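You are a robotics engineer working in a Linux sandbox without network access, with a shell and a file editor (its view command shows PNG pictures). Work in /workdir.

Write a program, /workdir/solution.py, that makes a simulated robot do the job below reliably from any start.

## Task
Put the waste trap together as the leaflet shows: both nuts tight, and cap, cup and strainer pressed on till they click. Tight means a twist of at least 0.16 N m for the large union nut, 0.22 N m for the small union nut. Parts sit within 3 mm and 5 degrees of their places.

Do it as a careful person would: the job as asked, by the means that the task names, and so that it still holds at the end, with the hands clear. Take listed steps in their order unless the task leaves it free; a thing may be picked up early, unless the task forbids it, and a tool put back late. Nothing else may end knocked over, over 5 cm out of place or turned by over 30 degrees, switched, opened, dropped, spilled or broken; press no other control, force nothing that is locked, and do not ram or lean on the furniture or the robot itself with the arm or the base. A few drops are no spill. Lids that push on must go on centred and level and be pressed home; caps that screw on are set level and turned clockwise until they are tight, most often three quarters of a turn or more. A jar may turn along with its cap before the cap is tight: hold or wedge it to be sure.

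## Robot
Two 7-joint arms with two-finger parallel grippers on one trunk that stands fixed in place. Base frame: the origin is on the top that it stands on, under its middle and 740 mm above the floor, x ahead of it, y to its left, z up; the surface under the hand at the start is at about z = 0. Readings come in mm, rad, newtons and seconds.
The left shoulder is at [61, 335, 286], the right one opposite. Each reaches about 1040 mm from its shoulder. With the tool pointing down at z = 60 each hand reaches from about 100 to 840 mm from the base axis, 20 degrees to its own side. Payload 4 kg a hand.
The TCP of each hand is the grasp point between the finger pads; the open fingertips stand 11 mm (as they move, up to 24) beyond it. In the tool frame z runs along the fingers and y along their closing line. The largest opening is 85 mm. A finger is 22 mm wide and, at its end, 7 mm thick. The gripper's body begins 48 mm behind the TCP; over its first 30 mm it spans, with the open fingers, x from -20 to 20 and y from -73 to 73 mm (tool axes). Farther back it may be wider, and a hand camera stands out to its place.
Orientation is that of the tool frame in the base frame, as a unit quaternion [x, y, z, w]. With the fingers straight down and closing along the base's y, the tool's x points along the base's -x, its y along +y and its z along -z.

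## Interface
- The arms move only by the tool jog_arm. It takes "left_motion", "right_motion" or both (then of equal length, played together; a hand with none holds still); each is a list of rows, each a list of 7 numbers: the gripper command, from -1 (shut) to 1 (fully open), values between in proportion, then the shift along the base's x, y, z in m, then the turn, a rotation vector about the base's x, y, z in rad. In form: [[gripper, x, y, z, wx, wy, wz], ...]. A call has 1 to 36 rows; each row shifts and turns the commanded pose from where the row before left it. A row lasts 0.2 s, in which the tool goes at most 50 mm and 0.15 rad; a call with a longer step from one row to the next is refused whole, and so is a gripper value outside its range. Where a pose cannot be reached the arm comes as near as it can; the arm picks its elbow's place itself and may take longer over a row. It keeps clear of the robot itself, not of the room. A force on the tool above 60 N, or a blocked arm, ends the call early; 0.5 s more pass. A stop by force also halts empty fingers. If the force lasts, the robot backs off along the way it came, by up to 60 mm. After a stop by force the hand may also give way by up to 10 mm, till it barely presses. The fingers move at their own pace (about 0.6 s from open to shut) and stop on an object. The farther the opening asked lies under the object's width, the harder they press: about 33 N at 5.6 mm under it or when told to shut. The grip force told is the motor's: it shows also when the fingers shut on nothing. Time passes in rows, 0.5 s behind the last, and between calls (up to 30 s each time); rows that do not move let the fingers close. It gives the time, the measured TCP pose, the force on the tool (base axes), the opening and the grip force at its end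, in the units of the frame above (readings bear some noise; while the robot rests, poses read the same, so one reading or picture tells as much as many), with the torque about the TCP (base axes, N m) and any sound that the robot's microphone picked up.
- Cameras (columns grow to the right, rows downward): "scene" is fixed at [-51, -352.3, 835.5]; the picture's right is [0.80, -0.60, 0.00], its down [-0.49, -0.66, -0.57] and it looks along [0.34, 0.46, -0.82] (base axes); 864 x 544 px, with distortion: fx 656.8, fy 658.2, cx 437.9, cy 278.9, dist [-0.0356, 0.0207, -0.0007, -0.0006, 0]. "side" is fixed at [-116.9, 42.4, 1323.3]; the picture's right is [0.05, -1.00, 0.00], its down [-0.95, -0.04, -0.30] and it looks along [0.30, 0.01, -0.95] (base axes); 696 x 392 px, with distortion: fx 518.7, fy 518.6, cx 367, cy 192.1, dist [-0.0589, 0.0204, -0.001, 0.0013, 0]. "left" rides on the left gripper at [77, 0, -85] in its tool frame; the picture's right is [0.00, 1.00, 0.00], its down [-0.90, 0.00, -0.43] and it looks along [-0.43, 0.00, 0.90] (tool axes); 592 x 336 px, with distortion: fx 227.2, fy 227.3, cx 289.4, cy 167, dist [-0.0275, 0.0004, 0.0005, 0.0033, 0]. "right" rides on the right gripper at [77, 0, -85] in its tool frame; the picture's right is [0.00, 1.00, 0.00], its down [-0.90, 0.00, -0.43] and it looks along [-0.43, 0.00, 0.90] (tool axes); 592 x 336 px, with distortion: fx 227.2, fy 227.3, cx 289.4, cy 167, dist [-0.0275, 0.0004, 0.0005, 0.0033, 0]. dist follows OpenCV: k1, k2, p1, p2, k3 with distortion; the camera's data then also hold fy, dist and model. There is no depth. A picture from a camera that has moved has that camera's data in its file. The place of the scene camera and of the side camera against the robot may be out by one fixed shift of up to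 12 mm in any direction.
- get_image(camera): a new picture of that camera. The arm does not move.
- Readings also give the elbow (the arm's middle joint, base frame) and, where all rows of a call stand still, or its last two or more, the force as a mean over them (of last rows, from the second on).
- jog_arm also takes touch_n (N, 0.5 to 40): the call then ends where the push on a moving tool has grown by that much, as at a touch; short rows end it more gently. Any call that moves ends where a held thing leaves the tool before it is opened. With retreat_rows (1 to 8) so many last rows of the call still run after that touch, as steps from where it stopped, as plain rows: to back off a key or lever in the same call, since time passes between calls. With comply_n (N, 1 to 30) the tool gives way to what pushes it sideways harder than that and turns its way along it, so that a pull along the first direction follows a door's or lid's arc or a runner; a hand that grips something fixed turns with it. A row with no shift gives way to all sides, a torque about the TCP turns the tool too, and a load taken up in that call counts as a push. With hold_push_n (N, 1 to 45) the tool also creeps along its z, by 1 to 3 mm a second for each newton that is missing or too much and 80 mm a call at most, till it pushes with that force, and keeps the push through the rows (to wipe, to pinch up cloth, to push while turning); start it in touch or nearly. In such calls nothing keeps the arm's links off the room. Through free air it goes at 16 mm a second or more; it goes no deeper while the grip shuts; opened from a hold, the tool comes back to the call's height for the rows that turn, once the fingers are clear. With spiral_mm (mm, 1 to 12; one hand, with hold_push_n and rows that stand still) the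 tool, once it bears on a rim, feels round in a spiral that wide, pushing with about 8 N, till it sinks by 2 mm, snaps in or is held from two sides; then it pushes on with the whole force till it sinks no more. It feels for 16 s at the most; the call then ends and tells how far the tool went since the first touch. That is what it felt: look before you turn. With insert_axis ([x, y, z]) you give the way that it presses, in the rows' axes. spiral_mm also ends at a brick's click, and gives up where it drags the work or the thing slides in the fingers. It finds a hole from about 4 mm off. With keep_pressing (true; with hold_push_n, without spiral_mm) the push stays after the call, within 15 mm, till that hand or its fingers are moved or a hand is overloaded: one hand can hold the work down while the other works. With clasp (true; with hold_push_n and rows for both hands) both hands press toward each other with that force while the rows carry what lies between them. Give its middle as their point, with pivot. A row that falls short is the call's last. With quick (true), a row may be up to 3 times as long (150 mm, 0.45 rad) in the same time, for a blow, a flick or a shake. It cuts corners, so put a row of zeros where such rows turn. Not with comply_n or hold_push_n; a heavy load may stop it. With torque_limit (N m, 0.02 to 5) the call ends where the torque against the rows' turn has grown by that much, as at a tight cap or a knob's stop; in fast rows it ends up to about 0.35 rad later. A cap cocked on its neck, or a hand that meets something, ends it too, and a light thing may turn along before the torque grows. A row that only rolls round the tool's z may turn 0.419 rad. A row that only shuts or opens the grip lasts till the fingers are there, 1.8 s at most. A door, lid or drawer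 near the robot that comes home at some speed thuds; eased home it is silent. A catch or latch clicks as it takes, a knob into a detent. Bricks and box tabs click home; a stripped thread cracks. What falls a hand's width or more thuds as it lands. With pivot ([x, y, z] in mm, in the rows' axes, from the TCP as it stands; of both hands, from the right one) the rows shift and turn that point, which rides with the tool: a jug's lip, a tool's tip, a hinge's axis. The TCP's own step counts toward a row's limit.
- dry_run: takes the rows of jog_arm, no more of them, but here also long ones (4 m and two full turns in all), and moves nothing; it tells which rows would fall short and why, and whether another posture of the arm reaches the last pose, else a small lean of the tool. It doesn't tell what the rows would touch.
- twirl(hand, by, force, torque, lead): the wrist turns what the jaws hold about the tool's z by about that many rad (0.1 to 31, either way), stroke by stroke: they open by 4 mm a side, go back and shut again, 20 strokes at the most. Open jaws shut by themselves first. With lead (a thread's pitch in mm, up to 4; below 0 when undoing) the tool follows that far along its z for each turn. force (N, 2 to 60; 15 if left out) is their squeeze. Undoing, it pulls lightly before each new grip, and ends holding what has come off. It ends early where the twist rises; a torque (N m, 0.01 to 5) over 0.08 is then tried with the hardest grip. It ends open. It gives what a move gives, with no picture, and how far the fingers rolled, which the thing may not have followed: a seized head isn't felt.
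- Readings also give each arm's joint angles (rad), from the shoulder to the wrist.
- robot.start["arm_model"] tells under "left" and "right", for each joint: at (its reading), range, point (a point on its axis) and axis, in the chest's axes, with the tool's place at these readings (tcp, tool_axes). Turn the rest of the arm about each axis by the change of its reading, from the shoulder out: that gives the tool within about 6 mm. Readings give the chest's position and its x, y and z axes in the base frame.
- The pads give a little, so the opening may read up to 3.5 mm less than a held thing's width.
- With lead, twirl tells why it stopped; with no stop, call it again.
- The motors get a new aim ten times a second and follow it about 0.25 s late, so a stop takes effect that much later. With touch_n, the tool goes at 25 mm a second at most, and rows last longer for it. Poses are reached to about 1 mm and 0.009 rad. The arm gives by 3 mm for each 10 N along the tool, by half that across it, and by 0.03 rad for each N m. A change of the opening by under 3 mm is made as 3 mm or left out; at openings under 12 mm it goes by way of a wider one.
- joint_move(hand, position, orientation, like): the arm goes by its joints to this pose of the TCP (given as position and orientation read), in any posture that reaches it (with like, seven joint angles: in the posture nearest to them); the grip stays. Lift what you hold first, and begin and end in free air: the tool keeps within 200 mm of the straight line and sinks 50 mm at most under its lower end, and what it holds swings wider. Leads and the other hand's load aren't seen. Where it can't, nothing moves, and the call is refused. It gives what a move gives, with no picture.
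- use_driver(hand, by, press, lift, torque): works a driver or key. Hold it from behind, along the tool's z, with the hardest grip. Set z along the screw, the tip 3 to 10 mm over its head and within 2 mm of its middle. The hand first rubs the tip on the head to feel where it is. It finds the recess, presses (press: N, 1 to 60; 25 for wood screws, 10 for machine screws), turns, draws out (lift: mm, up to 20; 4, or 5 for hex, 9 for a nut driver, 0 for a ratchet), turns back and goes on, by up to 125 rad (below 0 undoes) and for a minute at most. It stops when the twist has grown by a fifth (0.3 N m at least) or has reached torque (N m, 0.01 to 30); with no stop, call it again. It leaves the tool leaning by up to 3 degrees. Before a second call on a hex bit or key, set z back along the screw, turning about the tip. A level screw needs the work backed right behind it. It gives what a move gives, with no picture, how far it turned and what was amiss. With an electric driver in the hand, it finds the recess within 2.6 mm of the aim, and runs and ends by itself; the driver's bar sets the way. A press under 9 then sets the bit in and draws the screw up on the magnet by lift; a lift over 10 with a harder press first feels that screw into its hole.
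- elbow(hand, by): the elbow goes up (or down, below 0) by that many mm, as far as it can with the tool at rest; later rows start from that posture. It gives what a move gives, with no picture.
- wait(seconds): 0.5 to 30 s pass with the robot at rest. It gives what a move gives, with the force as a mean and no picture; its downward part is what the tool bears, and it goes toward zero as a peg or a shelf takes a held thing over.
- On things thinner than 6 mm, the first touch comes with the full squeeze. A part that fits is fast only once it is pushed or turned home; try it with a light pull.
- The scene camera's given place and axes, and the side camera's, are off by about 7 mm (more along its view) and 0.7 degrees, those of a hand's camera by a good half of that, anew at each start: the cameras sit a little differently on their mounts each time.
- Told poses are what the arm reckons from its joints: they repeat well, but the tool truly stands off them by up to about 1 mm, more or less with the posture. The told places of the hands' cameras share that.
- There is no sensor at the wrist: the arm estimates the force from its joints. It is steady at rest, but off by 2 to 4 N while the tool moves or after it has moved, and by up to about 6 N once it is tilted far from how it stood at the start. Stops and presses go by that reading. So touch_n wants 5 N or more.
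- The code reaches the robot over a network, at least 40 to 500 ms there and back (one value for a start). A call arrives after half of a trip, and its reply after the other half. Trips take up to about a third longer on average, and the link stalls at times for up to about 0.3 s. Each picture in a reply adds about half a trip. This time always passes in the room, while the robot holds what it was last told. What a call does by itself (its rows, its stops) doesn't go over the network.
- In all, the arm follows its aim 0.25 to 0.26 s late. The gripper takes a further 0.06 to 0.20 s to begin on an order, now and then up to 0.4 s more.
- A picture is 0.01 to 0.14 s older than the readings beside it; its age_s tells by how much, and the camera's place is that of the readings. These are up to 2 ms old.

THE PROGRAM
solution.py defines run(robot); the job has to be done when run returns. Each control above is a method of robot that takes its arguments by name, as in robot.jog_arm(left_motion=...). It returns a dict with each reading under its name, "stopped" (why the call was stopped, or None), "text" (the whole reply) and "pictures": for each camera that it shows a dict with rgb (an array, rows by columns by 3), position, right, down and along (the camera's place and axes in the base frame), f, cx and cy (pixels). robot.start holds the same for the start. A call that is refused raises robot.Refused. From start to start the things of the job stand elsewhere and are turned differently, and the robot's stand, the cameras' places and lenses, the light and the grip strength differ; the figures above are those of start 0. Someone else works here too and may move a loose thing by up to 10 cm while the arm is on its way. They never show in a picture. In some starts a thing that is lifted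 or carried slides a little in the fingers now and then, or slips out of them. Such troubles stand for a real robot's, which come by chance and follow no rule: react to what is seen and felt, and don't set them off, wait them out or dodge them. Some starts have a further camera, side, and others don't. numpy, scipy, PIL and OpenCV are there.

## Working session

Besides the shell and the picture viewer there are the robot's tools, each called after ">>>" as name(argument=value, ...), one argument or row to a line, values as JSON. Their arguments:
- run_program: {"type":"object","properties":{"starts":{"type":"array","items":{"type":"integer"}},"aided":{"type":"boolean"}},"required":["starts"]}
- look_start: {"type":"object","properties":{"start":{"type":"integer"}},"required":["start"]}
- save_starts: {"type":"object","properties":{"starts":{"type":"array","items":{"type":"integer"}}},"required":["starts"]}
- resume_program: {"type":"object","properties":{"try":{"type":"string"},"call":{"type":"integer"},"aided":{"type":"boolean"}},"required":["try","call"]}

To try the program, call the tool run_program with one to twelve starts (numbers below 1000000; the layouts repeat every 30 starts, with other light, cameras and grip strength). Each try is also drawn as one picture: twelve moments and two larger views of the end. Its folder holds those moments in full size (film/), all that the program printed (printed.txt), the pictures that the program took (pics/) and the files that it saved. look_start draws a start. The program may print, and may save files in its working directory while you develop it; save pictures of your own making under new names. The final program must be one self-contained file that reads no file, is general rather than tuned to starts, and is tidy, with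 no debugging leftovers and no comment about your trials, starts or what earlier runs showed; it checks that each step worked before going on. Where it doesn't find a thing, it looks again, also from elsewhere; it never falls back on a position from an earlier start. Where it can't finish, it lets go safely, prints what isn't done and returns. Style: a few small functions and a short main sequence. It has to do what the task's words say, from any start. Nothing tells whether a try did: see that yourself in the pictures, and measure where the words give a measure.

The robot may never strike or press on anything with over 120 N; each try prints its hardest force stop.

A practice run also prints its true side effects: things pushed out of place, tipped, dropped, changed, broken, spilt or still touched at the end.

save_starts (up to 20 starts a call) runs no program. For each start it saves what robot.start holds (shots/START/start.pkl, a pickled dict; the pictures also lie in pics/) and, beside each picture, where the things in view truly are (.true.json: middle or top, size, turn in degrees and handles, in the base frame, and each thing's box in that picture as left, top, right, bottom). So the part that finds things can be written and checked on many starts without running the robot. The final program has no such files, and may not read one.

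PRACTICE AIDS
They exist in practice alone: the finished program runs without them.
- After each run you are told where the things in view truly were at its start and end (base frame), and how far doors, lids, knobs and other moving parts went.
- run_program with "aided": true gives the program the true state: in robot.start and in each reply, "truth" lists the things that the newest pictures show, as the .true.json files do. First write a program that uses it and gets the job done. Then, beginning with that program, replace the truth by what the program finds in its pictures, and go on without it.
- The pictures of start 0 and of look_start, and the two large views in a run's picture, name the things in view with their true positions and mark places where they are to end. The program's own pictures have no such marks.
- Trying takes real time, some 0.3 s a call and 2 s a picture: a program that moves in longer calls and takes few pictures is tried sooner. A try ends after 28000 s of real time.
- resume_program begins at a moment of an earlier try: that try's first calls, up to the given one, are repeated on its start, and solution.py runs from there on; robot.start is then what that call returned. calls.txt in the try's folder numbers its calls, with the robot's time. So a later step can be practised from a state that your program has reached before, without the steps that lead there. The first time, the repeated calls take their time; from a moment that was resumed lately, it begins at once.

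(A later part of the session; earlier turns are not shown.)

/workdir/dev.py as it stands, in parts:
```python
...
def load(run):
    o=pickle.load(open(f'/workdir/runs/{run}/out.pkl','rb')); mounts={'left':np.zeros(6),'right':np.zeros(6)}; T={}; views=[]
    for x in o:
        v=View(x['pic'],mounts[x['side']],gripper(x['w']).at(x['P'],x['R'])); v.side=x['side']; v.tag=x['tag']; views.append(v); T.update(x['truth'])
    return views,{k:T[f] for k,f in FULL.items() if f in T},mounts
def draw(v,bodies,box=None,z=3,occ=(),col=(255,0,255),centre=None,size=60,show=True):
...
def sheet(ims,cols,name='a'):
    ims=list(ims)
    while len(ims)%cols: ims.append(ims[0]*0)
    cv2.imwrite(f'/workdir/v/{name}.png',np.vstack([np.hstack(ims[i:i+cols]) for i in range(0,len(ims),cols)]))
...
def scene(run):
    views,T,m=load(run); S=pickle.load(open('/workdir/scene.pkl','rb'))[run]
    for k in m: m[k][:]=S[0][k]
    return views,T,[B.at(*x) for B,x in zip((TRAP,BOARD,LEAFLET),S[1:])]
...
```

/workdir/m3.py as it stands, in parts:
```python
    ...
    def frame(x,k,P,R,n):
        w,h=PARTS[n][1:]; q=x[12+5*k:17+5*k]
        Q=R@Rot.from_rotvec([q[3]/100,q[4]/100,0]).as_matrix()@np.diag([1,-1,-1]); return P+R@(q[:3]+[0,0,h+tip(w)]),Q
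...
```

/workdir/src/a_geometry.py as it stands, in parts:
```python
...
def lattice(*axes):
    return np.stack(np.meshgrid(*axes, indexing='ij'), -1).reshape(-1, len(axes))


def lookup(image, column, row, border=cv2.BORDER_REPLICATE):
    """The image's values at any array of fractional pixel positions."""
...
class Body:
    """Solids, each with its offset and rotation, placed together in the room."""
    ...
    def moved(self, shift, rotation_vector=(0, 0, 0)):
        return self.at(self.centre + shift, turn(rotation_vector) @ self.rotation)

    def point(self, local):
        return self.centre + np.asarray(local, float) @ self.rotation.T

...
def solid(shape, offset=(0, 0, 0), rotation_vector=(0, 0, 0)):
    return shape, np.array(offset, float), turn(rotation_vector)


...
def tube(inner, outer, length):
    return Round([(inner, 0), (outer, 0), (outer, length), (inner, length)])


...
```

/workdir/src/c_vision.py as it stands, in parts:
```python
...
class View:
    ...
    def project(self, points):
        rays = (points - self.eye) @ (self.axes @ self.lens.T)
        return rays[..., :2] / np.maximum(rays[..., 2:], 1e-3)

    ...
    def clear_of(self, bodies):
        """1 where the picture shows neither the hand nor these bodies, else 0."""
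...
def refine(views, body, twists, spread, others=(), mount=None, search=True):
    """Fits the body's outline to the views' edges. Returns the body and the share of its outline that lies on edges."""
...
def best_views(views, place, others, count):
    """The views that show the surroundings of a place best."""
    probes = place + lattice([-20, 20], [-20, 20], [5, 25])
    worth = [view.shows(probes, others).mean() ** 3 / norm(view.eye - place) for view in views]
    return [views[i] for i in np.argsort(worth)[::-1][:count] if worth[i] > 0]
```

```bash
cd /workdir; cat lib1.py dims.py; python -c "
import json
T=json.load(open('truth0.json'))
k=list(T)[0] if isinstance(T,dict) else 0
print(type(T),k)
print(json.dumps(T[k])[:3500])"; cat runs/022_start30/printed.txt | tail -20; ls runs/022_start30 runs/022_start30/pics | head -50
```

```text
import numpy as np, cv2, pickle, os, time
from scipy.spatial.transform import Rotation as Rot
np.set_printoptions(precision=2,suppress=True,linewidth=150)
DOWN = np.array([[-1., 0, 0], [0, 1, 0], [0, 0, -1]])
def Rz(a): return Rot.from_rotvec([0, 0, a]).as_matrix()
def Ry(a): return Rot.from_rotvec([0, a, 0]).as_matrix()
def Rx(a): return Rot.from_rotvec([a, 0, 0]).as_matrix()
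CAM_P = np.array([77., 0, -85])
def tip(w): return 11 + np.sqrt(57.15**2 - (w/2-5.3)**2) - 43.4
class Arm:
    def __init__(s, robot, side):
        s.robot, s.side = robot, side
        s.take(robot.start); s.sync()
        s.grip = min(1, s.opening / 42.5 - 1)
    def sync(s): s.cp, s.cR = s.p.copy(), s.R.copy()
    def take(s, r):
        s.r = r
        s.p = np.array(r[s.side + '_position'], float)
        s.R = Rot.from_quat(r[s.side + '_orientation']).as_matrix()
        s.opening = r[s.side + '_opening']
        s.f = np.array(r[s.side + '_ft_force']); s.m = np.array(r[s.side + '_moment'])
        s.q = np.array(r[s.side + '_joint angles'])
        return r
    def st(s, tag=''):
        extra = [l for l in s.r['text'].split('\n') if not l.startswith(('left_', 'right_', 'time_s', 'chest', 'left joints', 'right joints', 'truth'))]
        print(tag, s.r['time_s'], s.p, 'f', s.f, 'm', s.m, 'w', s.opening, s.r[s.side + '_gripper_force'], extra or '')
    def jog(s, rows, **k):
        r = s.take(s.robot.jog_arm(**{s.side + '_motion': [[float(v) for v in r] for r in rows]}, **k))
        for w in rows:
            s.cp = s.cp + np.array(w[1:4]) * 1000; s.cR = Rot.from_rotvec(w[4:7]).as_matrix() @ s.cR
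        if r['stopped'] or np.linalg.norm(s.cp - s.p) > 8 or 'hold_push_n' in k: s.sync()
        return r
    def move(s, p=None, R=None, width=None, step=40., turn=0.14, **k):
        if width is not None: s.grip = float(np.clip(width / 42.5 - 1, -1, 1))
        d = np.zeros(3) if p is None else np.asarray(p, float) - s.cp
        w = np.zeros(3) if R is None else Rot.from_matrix(R @ s.cR.T).as_rotvec()
        n = max(1, int(np.ceil(max(np.linalg.norm(d) / step, np.linalg.norm(w) / turn))))
        rows = [[s.grip, *(d / n / 1000), *(w / n)]] * n
        for i in range(0, n, 36):
            r = s.jog(rows[i:i + 36], **k)
            if r['stopped']: break
        return r
    def dz(s, z, **k): return s.move(s.cp + [0, 0, z], **k)
    def jm(s, p, R):
        s.take(s.robot.joint_move(hand=s.side, position=[float(v) for v in p], orientation=list(Rot.from_matrix(R).as_quat()))); s.sync()
    def pic(s):
        r = s.robot.get_image(camera=s.side); s.truth = {t['name']: t for t in r.get('truth', [])}
        return r['pictures'][s.side]
PARTS = dict(pipe=('tail pipe', 32, 55), hose=('hose tail', 19, 58), blue=('large sealing ring', 41, 1.5), red=('small sealing ring', 30, 1.5), gasket=('sink gasket', 58, -2),
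    lnut=('large union nut', 53, 6), snut=('small union nut', 42, 6), cap=('blanking cap', 26, 5), cup=('waste cup', 58, 29), strainer=('sink strainer', 14, 27))
BIG=np.array([281.1,-0.2,113]); SM=np.array([272.2,99.4,113])
OUT=[]
def tr(A,*ns):
    p=A.pic(); OUT.append((ns,p,A.p.copy(),A.R.copy(),A.opening)); pickle.dump(OUT,open('out.pkl','wb'))
    for n in ns:
        t=A.truth.get(PARTS[n][0] if n in PARTS else 'bottle trap'); print('   truth',n,t and (t['centre'],t['size'],t['tilt'],t['yaw']))
T0={t['name']:t for t in __import__('json').load(open('/workdir/shots/0/pics/000_scene.true.json'))['things']}
def pick(A,n,sq=None,h=None,w=None,R=DOWN):
    full,w0,h0=PARTS[n]; h=h0 if h is None else h; w=w0 if w is None else w; t=T0[full]; c=np.array(t['centre']); z=t['foot_top_z'][0]+h+tip(w-(sq or 0))
    A.move([A.cp[0],A.cp[1],270]); A.move([c[0],c[1],270],R,width=min(85,w+16)); A.move([c[0],c[1],z])
    A.move(width=0 if sq is None else w-sq); A.move(); A.st(n+' shut'); A.dz(20,step=10); A.move([c[0],c[1],270]); A.st(n+' up')
    return h+tip(w-(sq or 0))
from dev import *
def fitdims(build,p,sets,free,sig=1.0,iters=6,reach=3,width=0.8,mount=False,zfix=False):
    """sets: list of dict(views, body, others). build(p)->Body. Joint fit of dims and poses (and mounts)."""
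    keys=list(p); p=dict(p); p0=dict(p)
    for it in range(iters):
        B=build(p); Bs=[build({**p,k:p[k]+1e-3}) for k in keys]; blocks=[]
        for s in sets:
            b=s['body']=B.at(s['body'].centre,s['body'].rotation); tw=twists_of(b,free) if not zfix else np.eye(6)[:2]
            e=Edges(s['views'],b,s.get('others',()),tw,mount,reach); D=[]
            for v in s['views']:
                P,T_=b.outline(v.eye); sh=v.shows(P,[b,*s.get('others',())]); px=v.project(P[sh]); n=unit(v.project(P[sh]+0.1*T_[sh])-px)[:,::-1]*[1,-1]; cols=[]
                for b2 in Bs:
                    P2,_=b2.at(b.centre,b.rotation).outline(v.eye)
                    cols.append(((v.project(P2[sh])-px)*n).sum(1)*1e3 if len(P2)==len(P) else 0*px[:,0])
                D.append(np.array(cols).T)
            e.slopes=np.c_[e.slopes,np.clip(np.vstack(D),-5,5)]; blocks.append((e,tw))
        k=blocks[0][0].slopes.shape[1]-len(keys); N=k*len(sets)+len(keys); x=np.zeros(N)
        for _ in range(5):
            H=np.eye(N)*1e-2; g=np.zeros(N); H[-len(keys):,-len(keys):]=np.eye(len(keys))/sig**2; g[-len(keys):]=[(p0[q]-p[q])/sig**2 for q in keys]; qs=[]
            for i,(e,tw) in enumerate(blocks):
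                idx=np.r_[i*k:(i+1)*k,N-len(keys):N]; pl,w=e.nearest(x[idx],width); W=e.slopes.T*w
                H[np.ix_(idx,idx)]+=W@e.slopes; g[idx]+=W@pl; qs.append(e.nearest(x[idx],0.6)[1].mean())
            x=np.linalg.solve(H,g)
        for i,(s,(e,tw)) in enumerate(zip(sets,blocks)):
            t=x[i*k:i*k+len(tw)]@tw; s['body']=s['body'].moved(t[:3],t[3:])
            if mount: s['views'][0].mount+=x[i*k+len(tw):(i+1)*k]
        for q,d in zip(keys,x[-len(keys):]): p[q]+=d
        if it in (0,iters-1): print({q:round(float(v),2) for q,v in p.items()},np.mean(qs).round(3))
    for s in sets: s['body']=build(p).at(s['body'].centre,s['body'].rotation)
    return p
<class 'dict'> 0
{"bottle trap": {"name": "bottle trap", "centre": [276.0, 46.0, 61.0], "size": [200.0, 122.0, 105.0], "yaw": 95.0, "tilt": 0, "foot_top_z": [8.0, 113.0], "box": [363, -13, 520, 63]}, "tail pipe": {"name": "tail pipe", "centre": [408.0, 142.0, 51.0], "size": [32.0, 32.0, 85.0], "yaw": 115.0, "tilt": 0, "foot_top_z": [8.0, 93.0], "box": [446, 88, 498, 114]}, "hose tail": {"name": "hose tail", "centre": [438.0, 7.0, 39.0], "size": [21.0, 21.0, 78.0], "yaw": -130.0, "tilt": 0, "foot_top_z": [0.0, 78.0], "box": [377, 106, 404, 125]}, "large sealing ring": {"name": "large sealing ring", "centre": [290.0, 240.0, 13.0], "size": [41.0, 41.0, 9.0], "yaw": -90.0, "tilt": 0, "foot_top_z": [8.0, 17.0], "box": [515, 14, 545, 43]}, "small sealing ring": {"name": "small sealing ring", "centre": [402.0, -148.0, 13.0], "size": [30.0, 30.0, 9.0], "yaw": -175.0, "tilt": 0, "foot_top_z": [8.0, 17.0], "box": [298, 84, 315, 101]}, "sink gasket": {"name": "sink gasket", "centre": [255.0, 315.0, 19.0], "size": [58.0, 58.0, 5.0], "yaw": -90.0, "tilt": 0, "foot_top_z": [16.0, 21.0], "box": [562, -7, 597, 28]},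 "large union nut": {"name": "large union nut", "centre": [215.0, 240.0, 22.0], "size": [53.0, 53.0, 27.0], "yaw": -90.0, "tilt": 0, "foot_top_z": [8.0, 35.0], "box": [531, -8, 556, -2]}, "small union nut": {"name": "small union nut", "centre": [167.0, -90.0, 22.0], "size": [42.0, 42.0, 27.0], "yaw": -18.0, "tilt": 0, "foot_top_z": [8.0, 35.0]}, "blanking cap": {"name": "blanking cap", "centre": [251.0, -172.0, 17.0], "size": [26.0, 26.0, 18.0], "yaw": 20.0, "tilt": 0, "foot_top_z": [8.0, 26.0], "box": [287, -13, 304, 8]}, "waste cup": {"name": "waste cup", "centre": [401.0, 358.0, 32.0], "size": [58.0, 58.0, 48.0], "yaw": 136.0, "tilt": 0, "foot_top_z": [8.0, 56.0], "box": [550, 80, 600, 114]}, "sink strainer": {"name": "sink strainer", "centre": [318.0, -174.0, 27.0], "size": [60.0, 60.0, 38.0], "yaw": -174.0, "tilt": 0, "foot_top_z": [8.0, 46.0], "box": [276, 23, 311, 62]}, "waste trap leaflet": {"name": "waste trap leaflet", "centre": [565.0, 80.0, 133.0], "size": [420.0, 193.0, 265.0], "yaw": -90.0, "tilt": 0, "foot_top_z": [0.0, 265.0], "box": [311, 126, 600, 290]}, "green work board": {"name": "green work board", "centre": [295.0, 80.0, 12.0], "size": [560.0, 260.0, 24.0], "yaw": -90.0, "tilt": 0, "foot_top_z": [0.0, 24.0], "box": [277, -13, 600, 108]}}
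[ 0.49  0.02 -0.05  1.9  -0.    1.22  2.6 ] [ 0.56  0.02  0.    1.9  -0.    1.22  2.58]
strainer shut 528.5 [ 318.9 -173.4   53.3] f [ 1.1  0.4 -1.9] m [ 0.02  0.03 -0.03] w 14.8 41.7 
strainer up 531.6 [ 317.9 -174.   290.6] f [-0.2 -0.7 -1. ] m [ 0.09 -0.07 -0.04] w 14.8 41.6 
[ 0.47  0.01 -0.07  1.9  -0.    1.22  2.61] [ 0.56  0.02  0.    1.9  -0.    1.22  2.58]
fixed 536.6 [282.  -0. 252.] f [ 1.  -0.7 -1.3] m [ 0.17 -0.05  0.04] w 14.8 41.6 
   truth strainer ([282.0, 0.0, 226.0], [60.0, 60.0, 38.0], 0, -174.0)
   truth cup ([282.0, 0.0, 179.0], [58.0, 58.0, 48.0], 0, 136.0)
2.6 -1.8  | 1.1 -2.0  | 0.1 -1.7  | -1.1 -1.8  | -2.2 -1.6  | -3.5 -1.9  | -4.8 -1.2  | -5.9 -1.4  | -7.2 -1.7  | -8.2 -1.8  | -9.5 -2.0  | -10.7 -1.4  | -11.8 -1.6  | -11.9 0.6  | -11.9 3.6  | -12.0 5.5  | -12.0 7.6  | -12.2 9.5  | -12.3 11.5  | -12.3 15.7  | -12.4 17.5  | -12.5 19.2  | -12.9 19.9 snap | -12.9 21.7  | -13.0 25.6  | -13.9 26.4  | -14.6 26.3  | -16.3 26.4  | -16.7 26.5  | -17.1 28.8  | -17.4 30.8  | -17.7 32.7  | -18.0 34.5  | 
   truth strainer ([282.0, 1.0, 208.0], [60.0, 60.0, 38.0], 0, -173.0)
   truth trap ([277.0, 45.0, 61.0], [200.0, 122.0, 105.0], 0, 95.0)
   truth gasket ([282.0, 0.0, 203.0], [58.0, 58.0, 5.0], 0, -91.0)
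   truth strainer ([282.0, 0.0, 209.0], [60.0, 60.0, 38.0], 0, -173.0)
   truth cup ([282.0, 0.0, 179.0], [58.0, 58.0, 48.0], 0, 136.0)
runs/022_start30:
calls.txt
film
film.png
out.pkl
pics
printed.txt
solution.py

runs/022_start30/pics:
397_right.json
397_right.png
409_right.json
409_right.png
444_right.json
444_right.png
447_right.json
447_right.png
```

```bash
cd /workdir; time python t4.py 023_start8 023_start12 023_start17
```

```text
vol 6.1008100509643555
hose [454.0, -22.0, 47.0] 0 42 2.5
    best 0.5 [453.  -21.9  47.5] 0 score 0.75 elsewhere [(np.float64(0.43), array([ 358., -109.,   38.]))] 
pipe [466.0, 250.0, 51.0] 0 42 2.1
    best 0.61 [465.3 251.   52. ] 180 score 0.66 elsewhere [(np.float64(0.42), array([395., 410.,  42.]))] 
red [339.0, -52.0, 13.0] 0 3 0.2
    best 0.64 [338.3 -52.1  12.3] 178 score 0.91 elsewhere [] 
blue [373.0, 243.0, 13.0] 0 3 0.2
    best 0.73 [372.  243.4  12.5] 179 score 1.02 elsewhere [] 
lnut [265.0, 245.0, 22.0] 0 42 2.1
    best 0.44 [263.2 246.2  22.4] 5 score 0.87 elsewhere [(np.float64(0.61), array([ 371., -114.,   21.]))] 
snut [367.0, -114.0, 22.0] 0 42 2.1
    best 0.48 [ 367.3 -114.2   21.4] 3 score 0.94 elsewhere [(np.float64(0.55), array([393., 400.,  23.]))] 
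cap [240.0, -128.0, 17.0] 0 42 2.1
    best 0.51 [ 238.8 -127.8   17.2] 3 score 0.9 elsewhere [(np.float64(0.56), array([ 373., -116.,   32.]))] 
cup [394.0, 410.0, 26.0] 73 42 2.1
    best 0.45 [393.1 411.1  26.2] 72 score 0.7 elsewhere [(np.float64(0.66), array([264., 243.,  30.]))] 
gasket [303.0, 321.0, 19.0] 0 42 2.1
    best 0.36 [264.  246.4  20.3] 40 score 0.75 elsewhere [(np.float64(0.63), array([ 412., -201.,   22.]))] BAD
strainer [412.0, -202.0, 24.0] 21 42 2.1
    best 0.59 [ 411.8 -201.8   23.7] 21 score 0.91 elsewhere [(np.float64(0.63), array([ 367., -114.,   19.]))] 
vol 6.328476190567017
hose [401.0, -128.0, 47.0] 0 42 2.5
    best 0.48 [ 400.9 -128.8   47.5] 1 score 0.8 elsewhere [(np.float64(0.4), array([397.,  79.,  43.]))] 
pipe [404.0, 83.0, 51.0] 0 42 2.2
    best 0.54 [403.8  82.9  51. ] 180 score 0.87 elsewhere [(np.float64(0.35), array([ 378., -261.,   35.]))] 
red [237.0, -189.0, 13.0] 0 3 0.2
    best 0.61 [ 235.8 -188.8   14. ] 1 score 1.0 elsewhere [] 
blue [290.0, 140.0, 13.0] 0 3 0.2
    best 0.54 [289.2 139.6  13. ] 179 score 1.01 elsewhere [] 
lnut [215.0, 140.0, 22.0] 0 39 2.0
    best 0.48 [213.4 139.8  22.7] 4 score 0.84 elsewhere [(np.float64(0.53), array([ 383., -274.,   24.]))] 
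snut [155.0, -174.0, 19.0] 18 42 2.1
    best 0.42 [ 154.4 -174.8   19.7] 18 score 0.76 elsewhere [(np.float64(0.5), array([219., 143.,  29.]))] 
cap [328.0, -171.0, 17.0] 0 42 2.1
    best 0.5 [ 327.1 -171.9   17.4] 4 score 0.79 elsewhere [(np.float64(0.55), array([405.,  80.,  16.]))] 
cup [405.0, 210.0, 32.0] 0 39 2.0
    best 0.44 [404.1 209.4  32.5] 1 score 0.77 elsewhere [(np.float64(0.63), array([215., 137.,  30.]))] 
gasket [255.0, 215.0, 19.0] 0 39 2.1
    best 0.33 [213.9 139.4  22.4] 32 score 0.65 elsewhere [(np.float64(0.56), array([ 384., -275.,   22.]))] BAD
strainer [384.0, -273.0, 27.0] 0 39 2.0
    best 0.58 [ 383.5 -273.6   25.2] 1 score 0.8 elsewhere [(np.float64(0.57), array([406., 211.,  37.]))] 
vol 6.105924129486084
hose [433.0, -257.0, 47.0] 0 42 2.5
    best 0.51 [ 432.5 -256.6   46.7] 1 score 0.65 elsewhere [(np.float64(0.46), array([456., 105.,  54.]))] 
pipe [457.0, 113.0, 51.0] 0 42 2.1
    best 0.57 [456.5 113.2  51.2] 180 score 0.92 elsewhere [(np.float64(0.37), array([ 358., -308.,   23.]))] 
red [420.0, -370.0, 5.0] 0 3 0.2
    best 0.6 [ 419.9 -370.3    4.2] 178 score 0.91 elsewhere [] 
blue [343.0, 100.0, 13.0] 0 3 0.2
    best 0.57 [341.9 100.8  12.7] 1 score 0.96 elsewhere [] 
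lnut [201.0, 128.0, 20.0] 16 42 2.1
    best 0.51 [200.4 128.   20.4] 14 score 0.85 elsewhere [(np.float64(0.54), array([ 356., -299.,   25.]))] 
snut [294.0, -212.0, 22.0] 0 42 2.1
    best 0.53 [ 293.6 -212.5   21.8] 2 score 0.87 elsewhere [(np.float64(0.5), array([203., 122.,  24.]))] 
cap [287.0, -367.0, 13.0] 90 42 2.1
    best 0.59 [ 285.6 -367.2   12.8] 91 score 0.72 elsewhere [(np.float64(0.49), array([455., 112.,  15.]))] 
cup [408.0, 206.0, 32.0] 0 39 1.9
    best 0.44 [407.3 206.2  32.6] 1 score 0.75 elsewhere [(np.float64(0.59), array([201., 126.,  30.]))] 
gasket [298.0, 168.0, 19.0] 0 39 1.9
    best 0.53 [296.2 167.6  19.3] 1 score 0.88 elsewhere [(np.float64(0.64), array([196., 125.,  30.]))] 
strainer [357.0, -298.0, 27.0] 0 39 2.0
    best 0.54 [ 356.6 -298.4   27.6] 1 score 0.89 elsewhere [(np.float64(0.56), array([410., 206.,  37.]))] 
real	1m37.779s
user	2m3.043s
sys	0m0.392s
```

```bash
cd /workdir; cat > t5.py <<'E'
from dev import *
ims=[]
for run in ('023_start8','023_start11','023_start12','023_start17'):
    views,T,(tr,bo,le)=scene(run)
    c=np.array(T['gasket']['centre']); print(run,(c-bo.centre)@bo.rotation, (np.array(T['lnut']['centre'])-bo.centre)@bo.rotation,(np.array(T['blue']['centre'])-bo.centre)@bo.rotation, bo.centre, bo.rotation[:2,0])
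    vs=best_views(views,c,[tr,le],4)
    ims+=[draw(v,[],centre=c,size=60,z=3) for v in vs]
sheet(ims,4)
E
python t5.py; python - <<'E'
import json,numpy as np
T=json.load(open('/workdir/truth0.json'))
for k,t in T.items():
    b=t['green work board']; a=np.radians(b['yaw']+90); R=np.array([[np.cos(a),-np.sin(a)],[np.sin(a),np.cos(a)]])
    print(k,b['centre'],b['yaw'],*[(n[:9],((np.array(t[n]['centre'][:2])-b['centre'][:2])@R).round().tolist(),t[n]['centre'][2],t[n]['tilt']) for n in ('sink gasket','large union nut','large sealing ring')])
E
```

```text
023_start8 [-39.16 234.16  19.  ] [-79.03 159.12  22.  ] [ 28.89 154.46  13.  ] [347.94  87.88   0.  ] [1.   0.02]
023_start11 [  39.   -235.03   19.  ] [  78.98 -160.01   22.  ] [   3.98 -160.04   13.  ] [343.93  29.96   0.  ] [-1.  0.]
023_start12 [  38.71 -236.13   19.  ] [  78.82 -161.18   22.  ] [   3.82 -161.07   13.  ] [294.06 -21.07   0.  ] [-1. -0.]
023_start17 [  38.48 -234.82   19.  ] [ 135.98 -196.04   20.  ] [  -5.66 -166.26   13.  ] [339.42 -66.32   0.  ] [-1.   -0.01]
0 [295.0, 80.0, 12.0] -90.0 ('sink gask', [-40.0, 235.0], 19.0, 0) ('large uni', [-80.0, 160.0], 22.0, 0) ('large sea', [-5.0, 160.0], 13.0, 0)
1 [326.0, 59.0, 12.0] -87.0 ('sink gask', [-39.0, 234.0], 19.0, 0) ('large uni', [-80.0, 160.0], 22.0, 0) ('large sea', [-5.0, 159.0], 13.0, 0)
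2 [345.0, 30.0, 12.0] -90.0 ('sink gask', [-40.0, 235.0], 19.0, 0) ('large uni', [8.0, -153.0], 22.0, 0) ('large sea', [133.0, 261.0], 12.0, 23)
3 [295.0, 80.0, 12.0] -90.0 ('sink gask', [-40.0, 235.0], 19.0, 0) ('large uni', [-80.0, 160.0], 22.0, 0) ('large sea', [-44.0, -155.0], 13.0, 0)
4 [295.0, -70.0, 12.0] -90.0 ('sink gask', [-40.0, 235.0], 19.0, 0) ('large uni', [-139.0, 194.0], 20.0, 14) ('large sea', [9.0, 163.0], 13.0, 0)
5 [295.0, 80.0, 12.0] -90.0 ('sink gask', [-40.0, 235.0], 19.0, 0) ('large uni', [-53.0, 157.0], 22.0, 0) ('large sea', [139.0, 222.0], 10.0, 17)
6 [345.0, 49.0, 12.0] -89.0 ('sink gask', [-40.0, 235.0], 19.0, 0) ('large uni', [-80.0, 159.0], 22.0, 0) ('large sea', [23.0, -104.0], 13.0, 0)
7 [345.0, 30.0, 12.0] -90.0 ('sink gask', [-40.0, 235.0], 19.0, 0) ('large uni', [-134.0, 176.0], 21.0, 18) ('large sea', [138.0, 287.0], 9.0, 13)
8 [349.0, 87.0, 12.0] -89.0 ('sink gask', [-42.0, 235.0], 19.0, 0) ('large uni', [-81.0, 159.0], 22.0, 0) ('large sea', [27.0, 156.0], 13.0, 0)
9 [295.0, 80.0, 12.0] -90.0 ('sink gask', [-40.0, 235.0], 19.0, 0) ('large uni', [-115.0, 196.0], 22.0, 0) ('large sea', [-1.0, 136.0], 13.0, 0)
10 [345.0, 30.0, 12.0] -90.0 ('sink gask', [-40.0, 235.0], 19.0, 0) ('large uni', [-3.0, 127.0], 22.0, 0) ('large sea', [-82.0, 95.0], 13.0, 0)
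11 [345.0, 30.0, 12.0] -90.0 ('sink gask', [-40.0, 235.0], 19.0, 0) ('large uni', [-80.0, 160.0], 22.0, 0) ('large sea', [-5.0, 160.0], 13.0, 0)
12 [295.0, -20.0, 12.0] -90.0 ('sink gask', [-40.0, 235.0], 19.0, 0) ('large uni', [-80.0, 160.0], 22.0, 0) ('large sea', [-5.0, 160.0], 13.0, 0)
13 [342.0, 84.0, 12.0] -90.0 ('sink gask', [-42.0, 235.0], 19.0, 0) ('large uni', [-81.0, 160.0], 22.0, 0) ('large sea', [31.0, 249.0], 13.0, 0)
14 [345.0, 30.0, 12.0] -90.0 ('sink gask', [-40.0, 235.0], 19.0, 0) ('large uni', [-124.0, 198.0], 22.0, 0) ('large sea', [-32.0, 105.0], 13.0, 0)
15 [295.0, -20.0, 12.0] -90.0 ('sink gask', [-40.0, 235.0], 19.0, 0) ('large uni', [-134.0, 204.0], 21.0, 18) ('large sea', [-30.0, 154.0], 13.0, 0)
16 [345.0, 30.0, 12.0] -90.0 ('sink gask', [-40.0, 235.0], 19.0, 0) ('large uni', [4.0, 79.0], 22.0, 0) ('large sea', [-83.0, 144.0], 13.0, 0)
17 [340.0, -67.0, 12.0] -89.0 ('sink gask', [-38.0, 236.0], 19.0, 0) ('large uni', [-136.0, 197.0], 20.0, 16) ('large sea', [6.0, 167.0], 13.0, 0)
18 [345.0, 130.0, 12.0] -90.0 ('sink gask', [-40.0, 235.0], 19.0, 0) ('large uni', [-104.0, -108.0], 22.0, 0) ('large sea', [33.0, 236.0], 13.0, 0)
19 [348.0, -44.0, 12.0] -89.0 ('sink gask', [-40.0, 235.0], 19.0, 0) ('large uni', [-80.0, 160.0], 22.0, 0) ('large sea', [-5.0, 160.0], 13.0, 0)
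20 [343.0, 30.0, 12.0] -88.0 ('sink gask', [-38.0, 235.0], 19.0, 0) ('large uni', [-78.0, 161.0], 22.0, 0) ('large sea', [19.0, 142.0], 13.0, 0)
21 [345.0, 34.0, 12.0] -89.0 ('sink gask', [-40.0, 235.0], 19.0, 0) ('large uni', [-139.0, 195.0], 20.0, 15) ('large sea', [-47.0, 160.0], 13.0, 0)
22 [339.0, 45.0, 12.0] -89.0 ('sink gask', [-42.0, 235.0], 19.0, 0) ('large uni', [-81.0, 159.0], 22.0, 0) ('large sea', [21.0, 139.0], 13.0, 0)
23 [295.0, 80.0, 12.0] -90.0 ('sink gask', [-40.0, 235.0], 19.0, 0) ('large uni', [-80.0, 160.0], 22.0, 0) ('large sea', [40.0, 258.0], 13.0, 0)
24 [295.0, 80.0, 12.0] -90.0 ('sink gask', [-40.0, 235.0], 19.0, 0) ('large uni', [-80.0, 160.0], 22.0, 0) ('large sea', [-5.0, 160.0], 13.0, 0)
25 [338.0, -17.0, 12.0] -90.0 ('sink gask', [-41.0, 235.0], 19.0, 0) ('large uni', [-81.0, 160.0], 22.0, 0) ('large sea', [-6.0, 160.0], 13.0, 0)
26 [295.0, 80.0, 12.0] -90.0 ('sink gask', [-40.0, 235.0], 19.0, 0) ('large uni', [-80.0, 160.0], 22.0, 0) ('large sea', [-5.0, 160.0], 13.0, 0)
27 [340.0, 30.0, 12.0] -89.0 ('sink gask', [-40.0, 235.0], 19.0, 0) ('large uni', [-87.0, 135.0], 22.0, 0) ('large sea', [-3.0, 94.0], 13.0, 0)
28 [345.0, 80.0, 12.0] -90.0 ('sink gask', [-40.0, 235.0], 19.0, 0) ('large uni', [-122.0, 190.0], 22.0, 0) ('large sea', [-60.0, -110.0], 13.0, 0)
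29 [345.0, 30.0, 12.0] -90.0 ('sink gask', [-40.0, 235.0], 19.0, 0) ('large uni', [-80.0, 160.0], 22.0, 0) ('large sea', [-5.0, 160.0], 13.0, 0)
```

View /workdir/v/a.png

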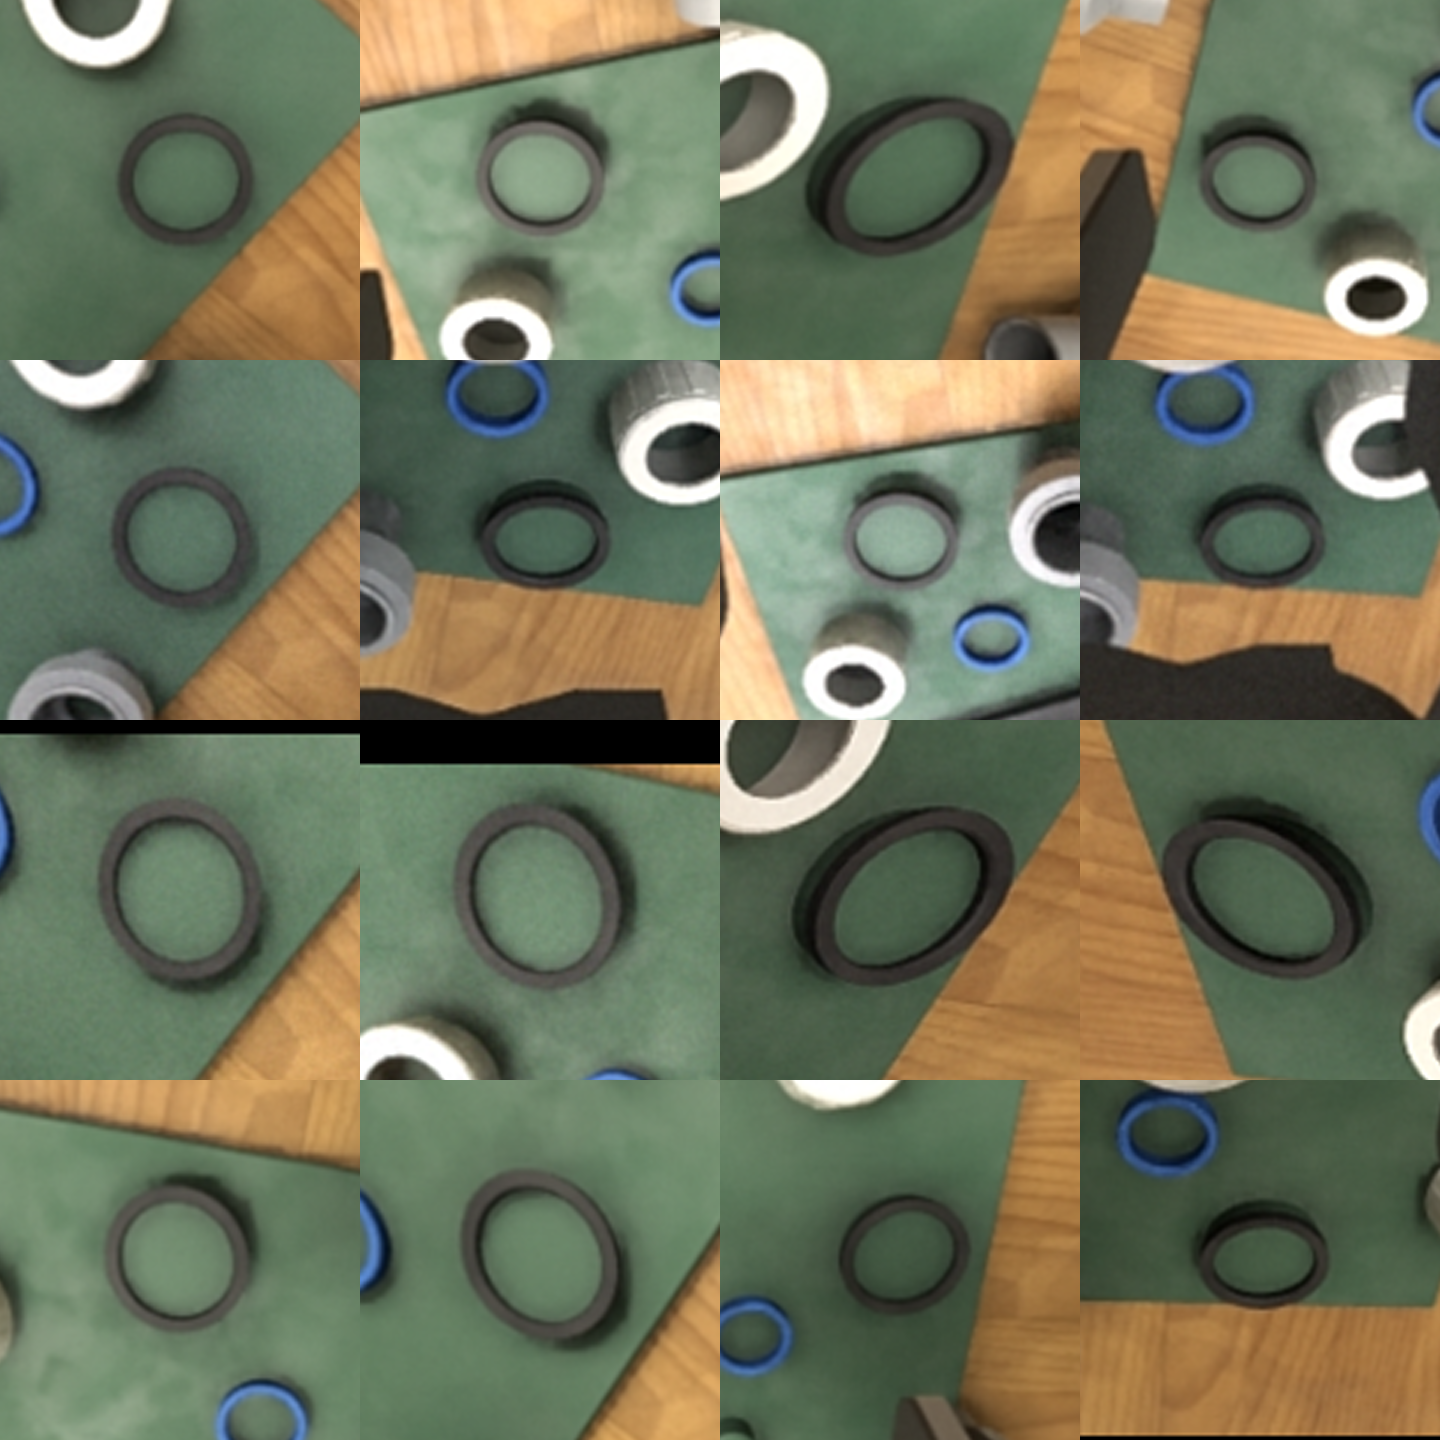

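```bash
cd /workdir; cat > t5.py <<'E'
from dev import *
ims=[]
views,T,(tr,bo,le)=scene('023_start17')
if bo.rotation[0,0]<0: bo=bo.moved([0,0,0],np.pi*Z)
c=bo.point([-50,170,10])
vs=best_views(views,c,[tr,le],3)
ims+=[draw(v,[],centre=c,size=110,z=2.4) for v in vs]
views,T,(tr,bo,le)=scene('023_start8')
c=bo.point([-50,170,10])
vs=best_views(views,c,[tr,le],3)
ims+=[draw(v,[],centre=c,size=110,z=2.4) for v in vs]
sheet(ims,3)
E
python t5.py; ls runs/022_start30/film
```

```text
00_480s.png
01_480s.png
02_505s.png
03_505s.png
04_505s.png
05_534s.png
06_534s.png
07_562s.png
08_562s.png
09_562s.png
10_577s.png
11_577s.png
```

View /workdir/v/a.png

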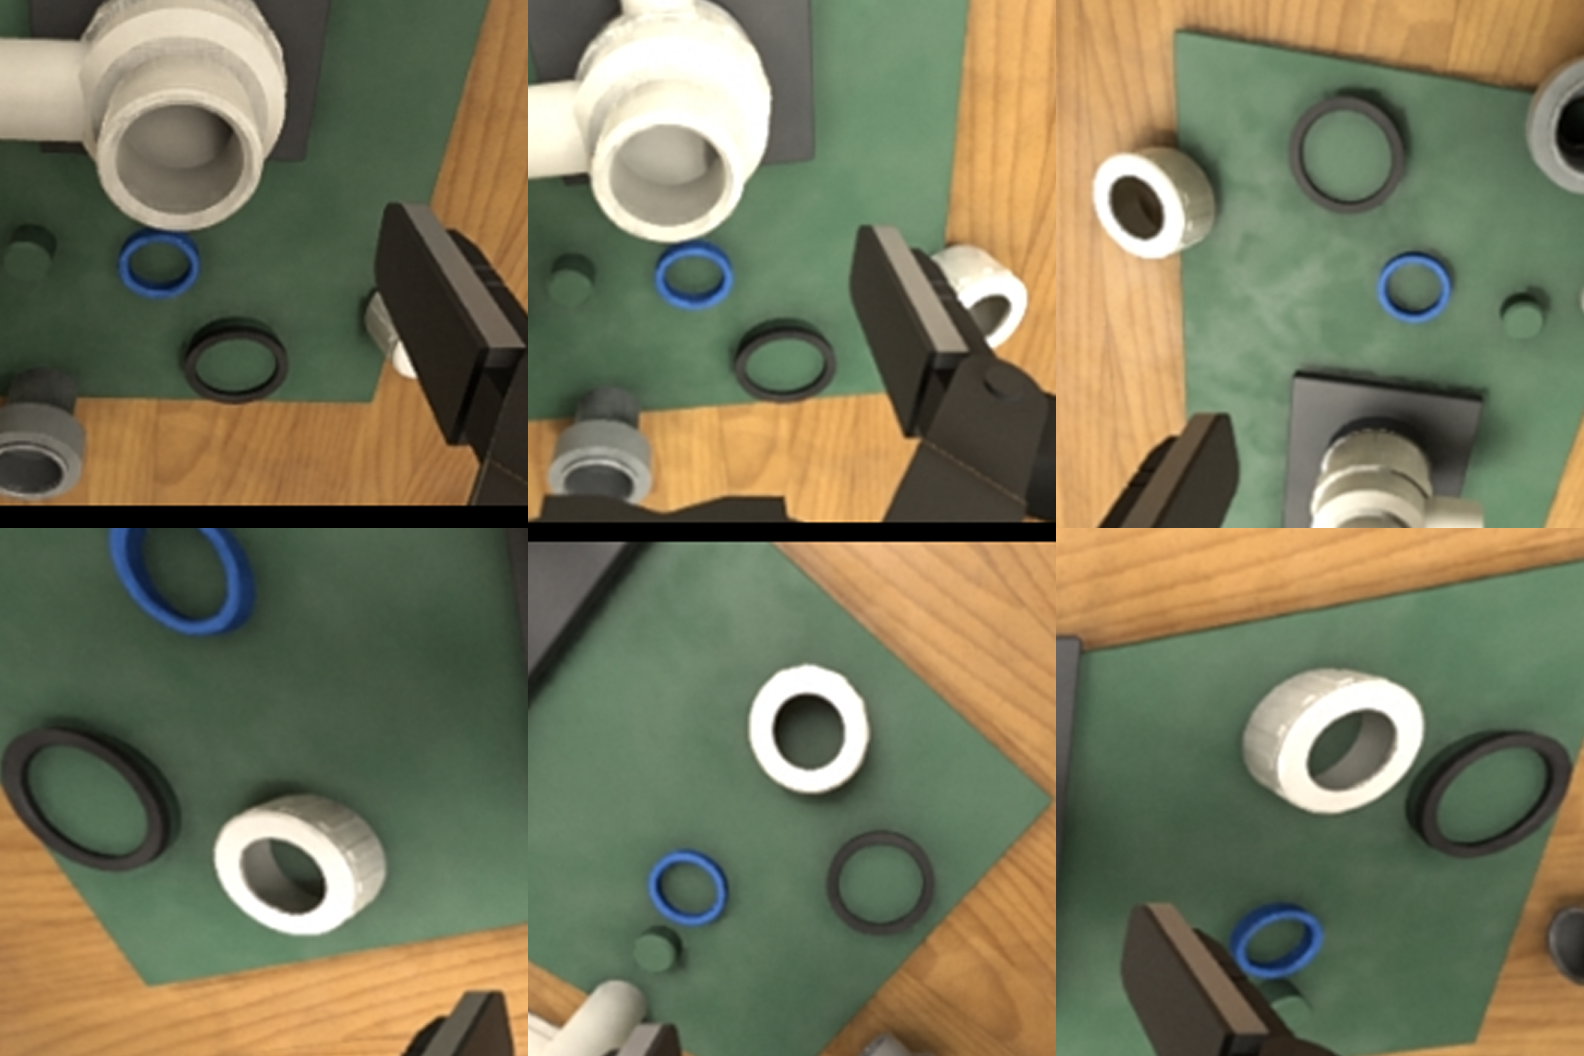

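View /workdir/runs/022_start30/film.png

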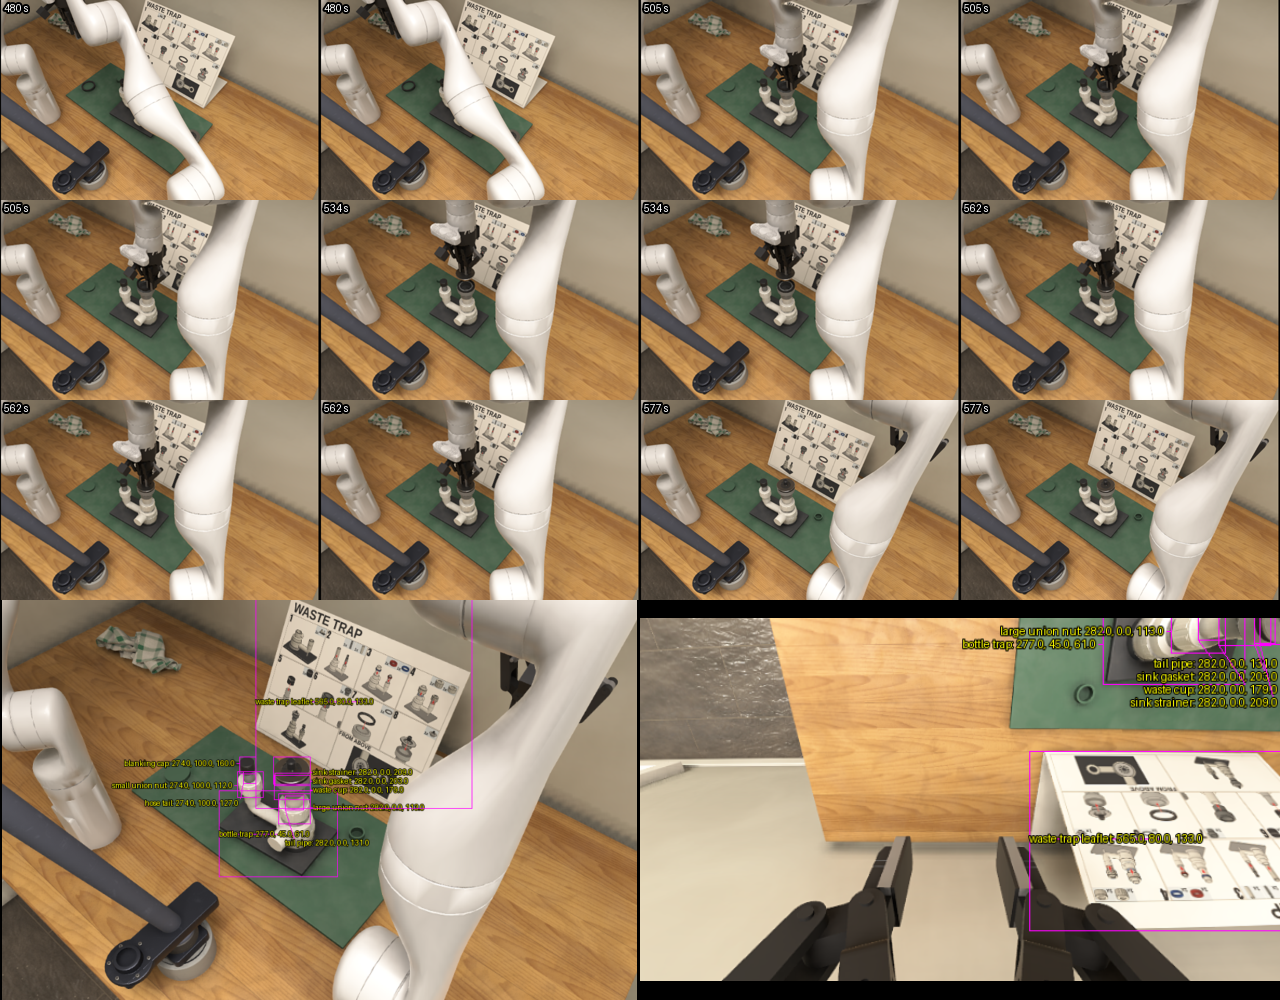

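```bash
cd /workdir; cat > t5.py <<'E'
from dev import *
ims=[]
def ortho(views,frame,z,box,s=1.6):
    xs=np.arange(box[0],box[1],1/s); ys=np.arange(box[2],box[3],1/s)
    P=frame.point(np.c_[lattice(xs[::-1],ys[::-1]),np.full(len(xs)*len(ys),z)]); A=[]
    for v in views:
        u=v.project(P); c=lookup(v.smooth,u[:,0],u[:,1]); ok=lookup(v.clear_of([tr]),u[:,0],u[:,1],cv2.BORDER_CONSTANT)>0.9
        c[~ok]=np.nan; A.append(c)
    im=np.nan_to_num(np.nanmedian(A,0)).reshape(len(xs),len(ys),3)[:,:,::-1]; im=np.clip(im*1.3,0,255).astype(np.uint8).copy()
    for x in range(-1000,1000,50):
        cv2.putText(im,str(x),(2,int((box[1]-x)*s)),0,.4,(255,255,0)); cv2.putText(im,str(x),(int((box[3]-x)*s),12),0,.4,(255,255,0))
        for y in range(-1000,1000,50): cv2.circle(im,(int((box[3]-y)*s),int((box[1]-x)*s)),1,(255,255,0),-1)
    return im
import warnings; warnings.simplefilter('ignore')
views,T,(tr,bo,le)=scene('023_start17')
if bo.rotation[0,0]<0: bo=bo.moved([0,0,0],np.pi*Z)
a=ortho(views,bo,22,(-140,140,-290,290),2)
for name,shape,g in (('peg',rod(11,16),(58,160,16)),('cup',tube(11,15,14),(58,-160,15)),('ped',rod(27,8),(-40,235,12))):
    b=Body([solid(shape)],bo.point(g)); vs=best_views(views,b.centre,[tr,le],6)
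    r,q=refine(vs,b,np.eye(6)[:3],[8,8,2],[tr,le,bo]); print(name,(r.centre-bo.centre)@bo.rotation,q)
    ims+=[draw(v,[r],centre=r.centre,size=32,z=3) for v in vs[:2]]
b=ortho(views,Body([solid(rod(1,1))]),30,(-100,230,-580,580),1)
cv2.imwrite('v/a.png',np.vstack([a,b,np.pad(np.hstack(ims),((0,0),(0,8),(0,0)))]))
E
python t5.py
```

```text
peg [ 69.95 159.45  13.89] 0.4129219131155461
cup [  70.32 -160.25   13.19] 0.47043143704678453
ped [-40.63 236.39  12.13] 0.41062534910959475
```

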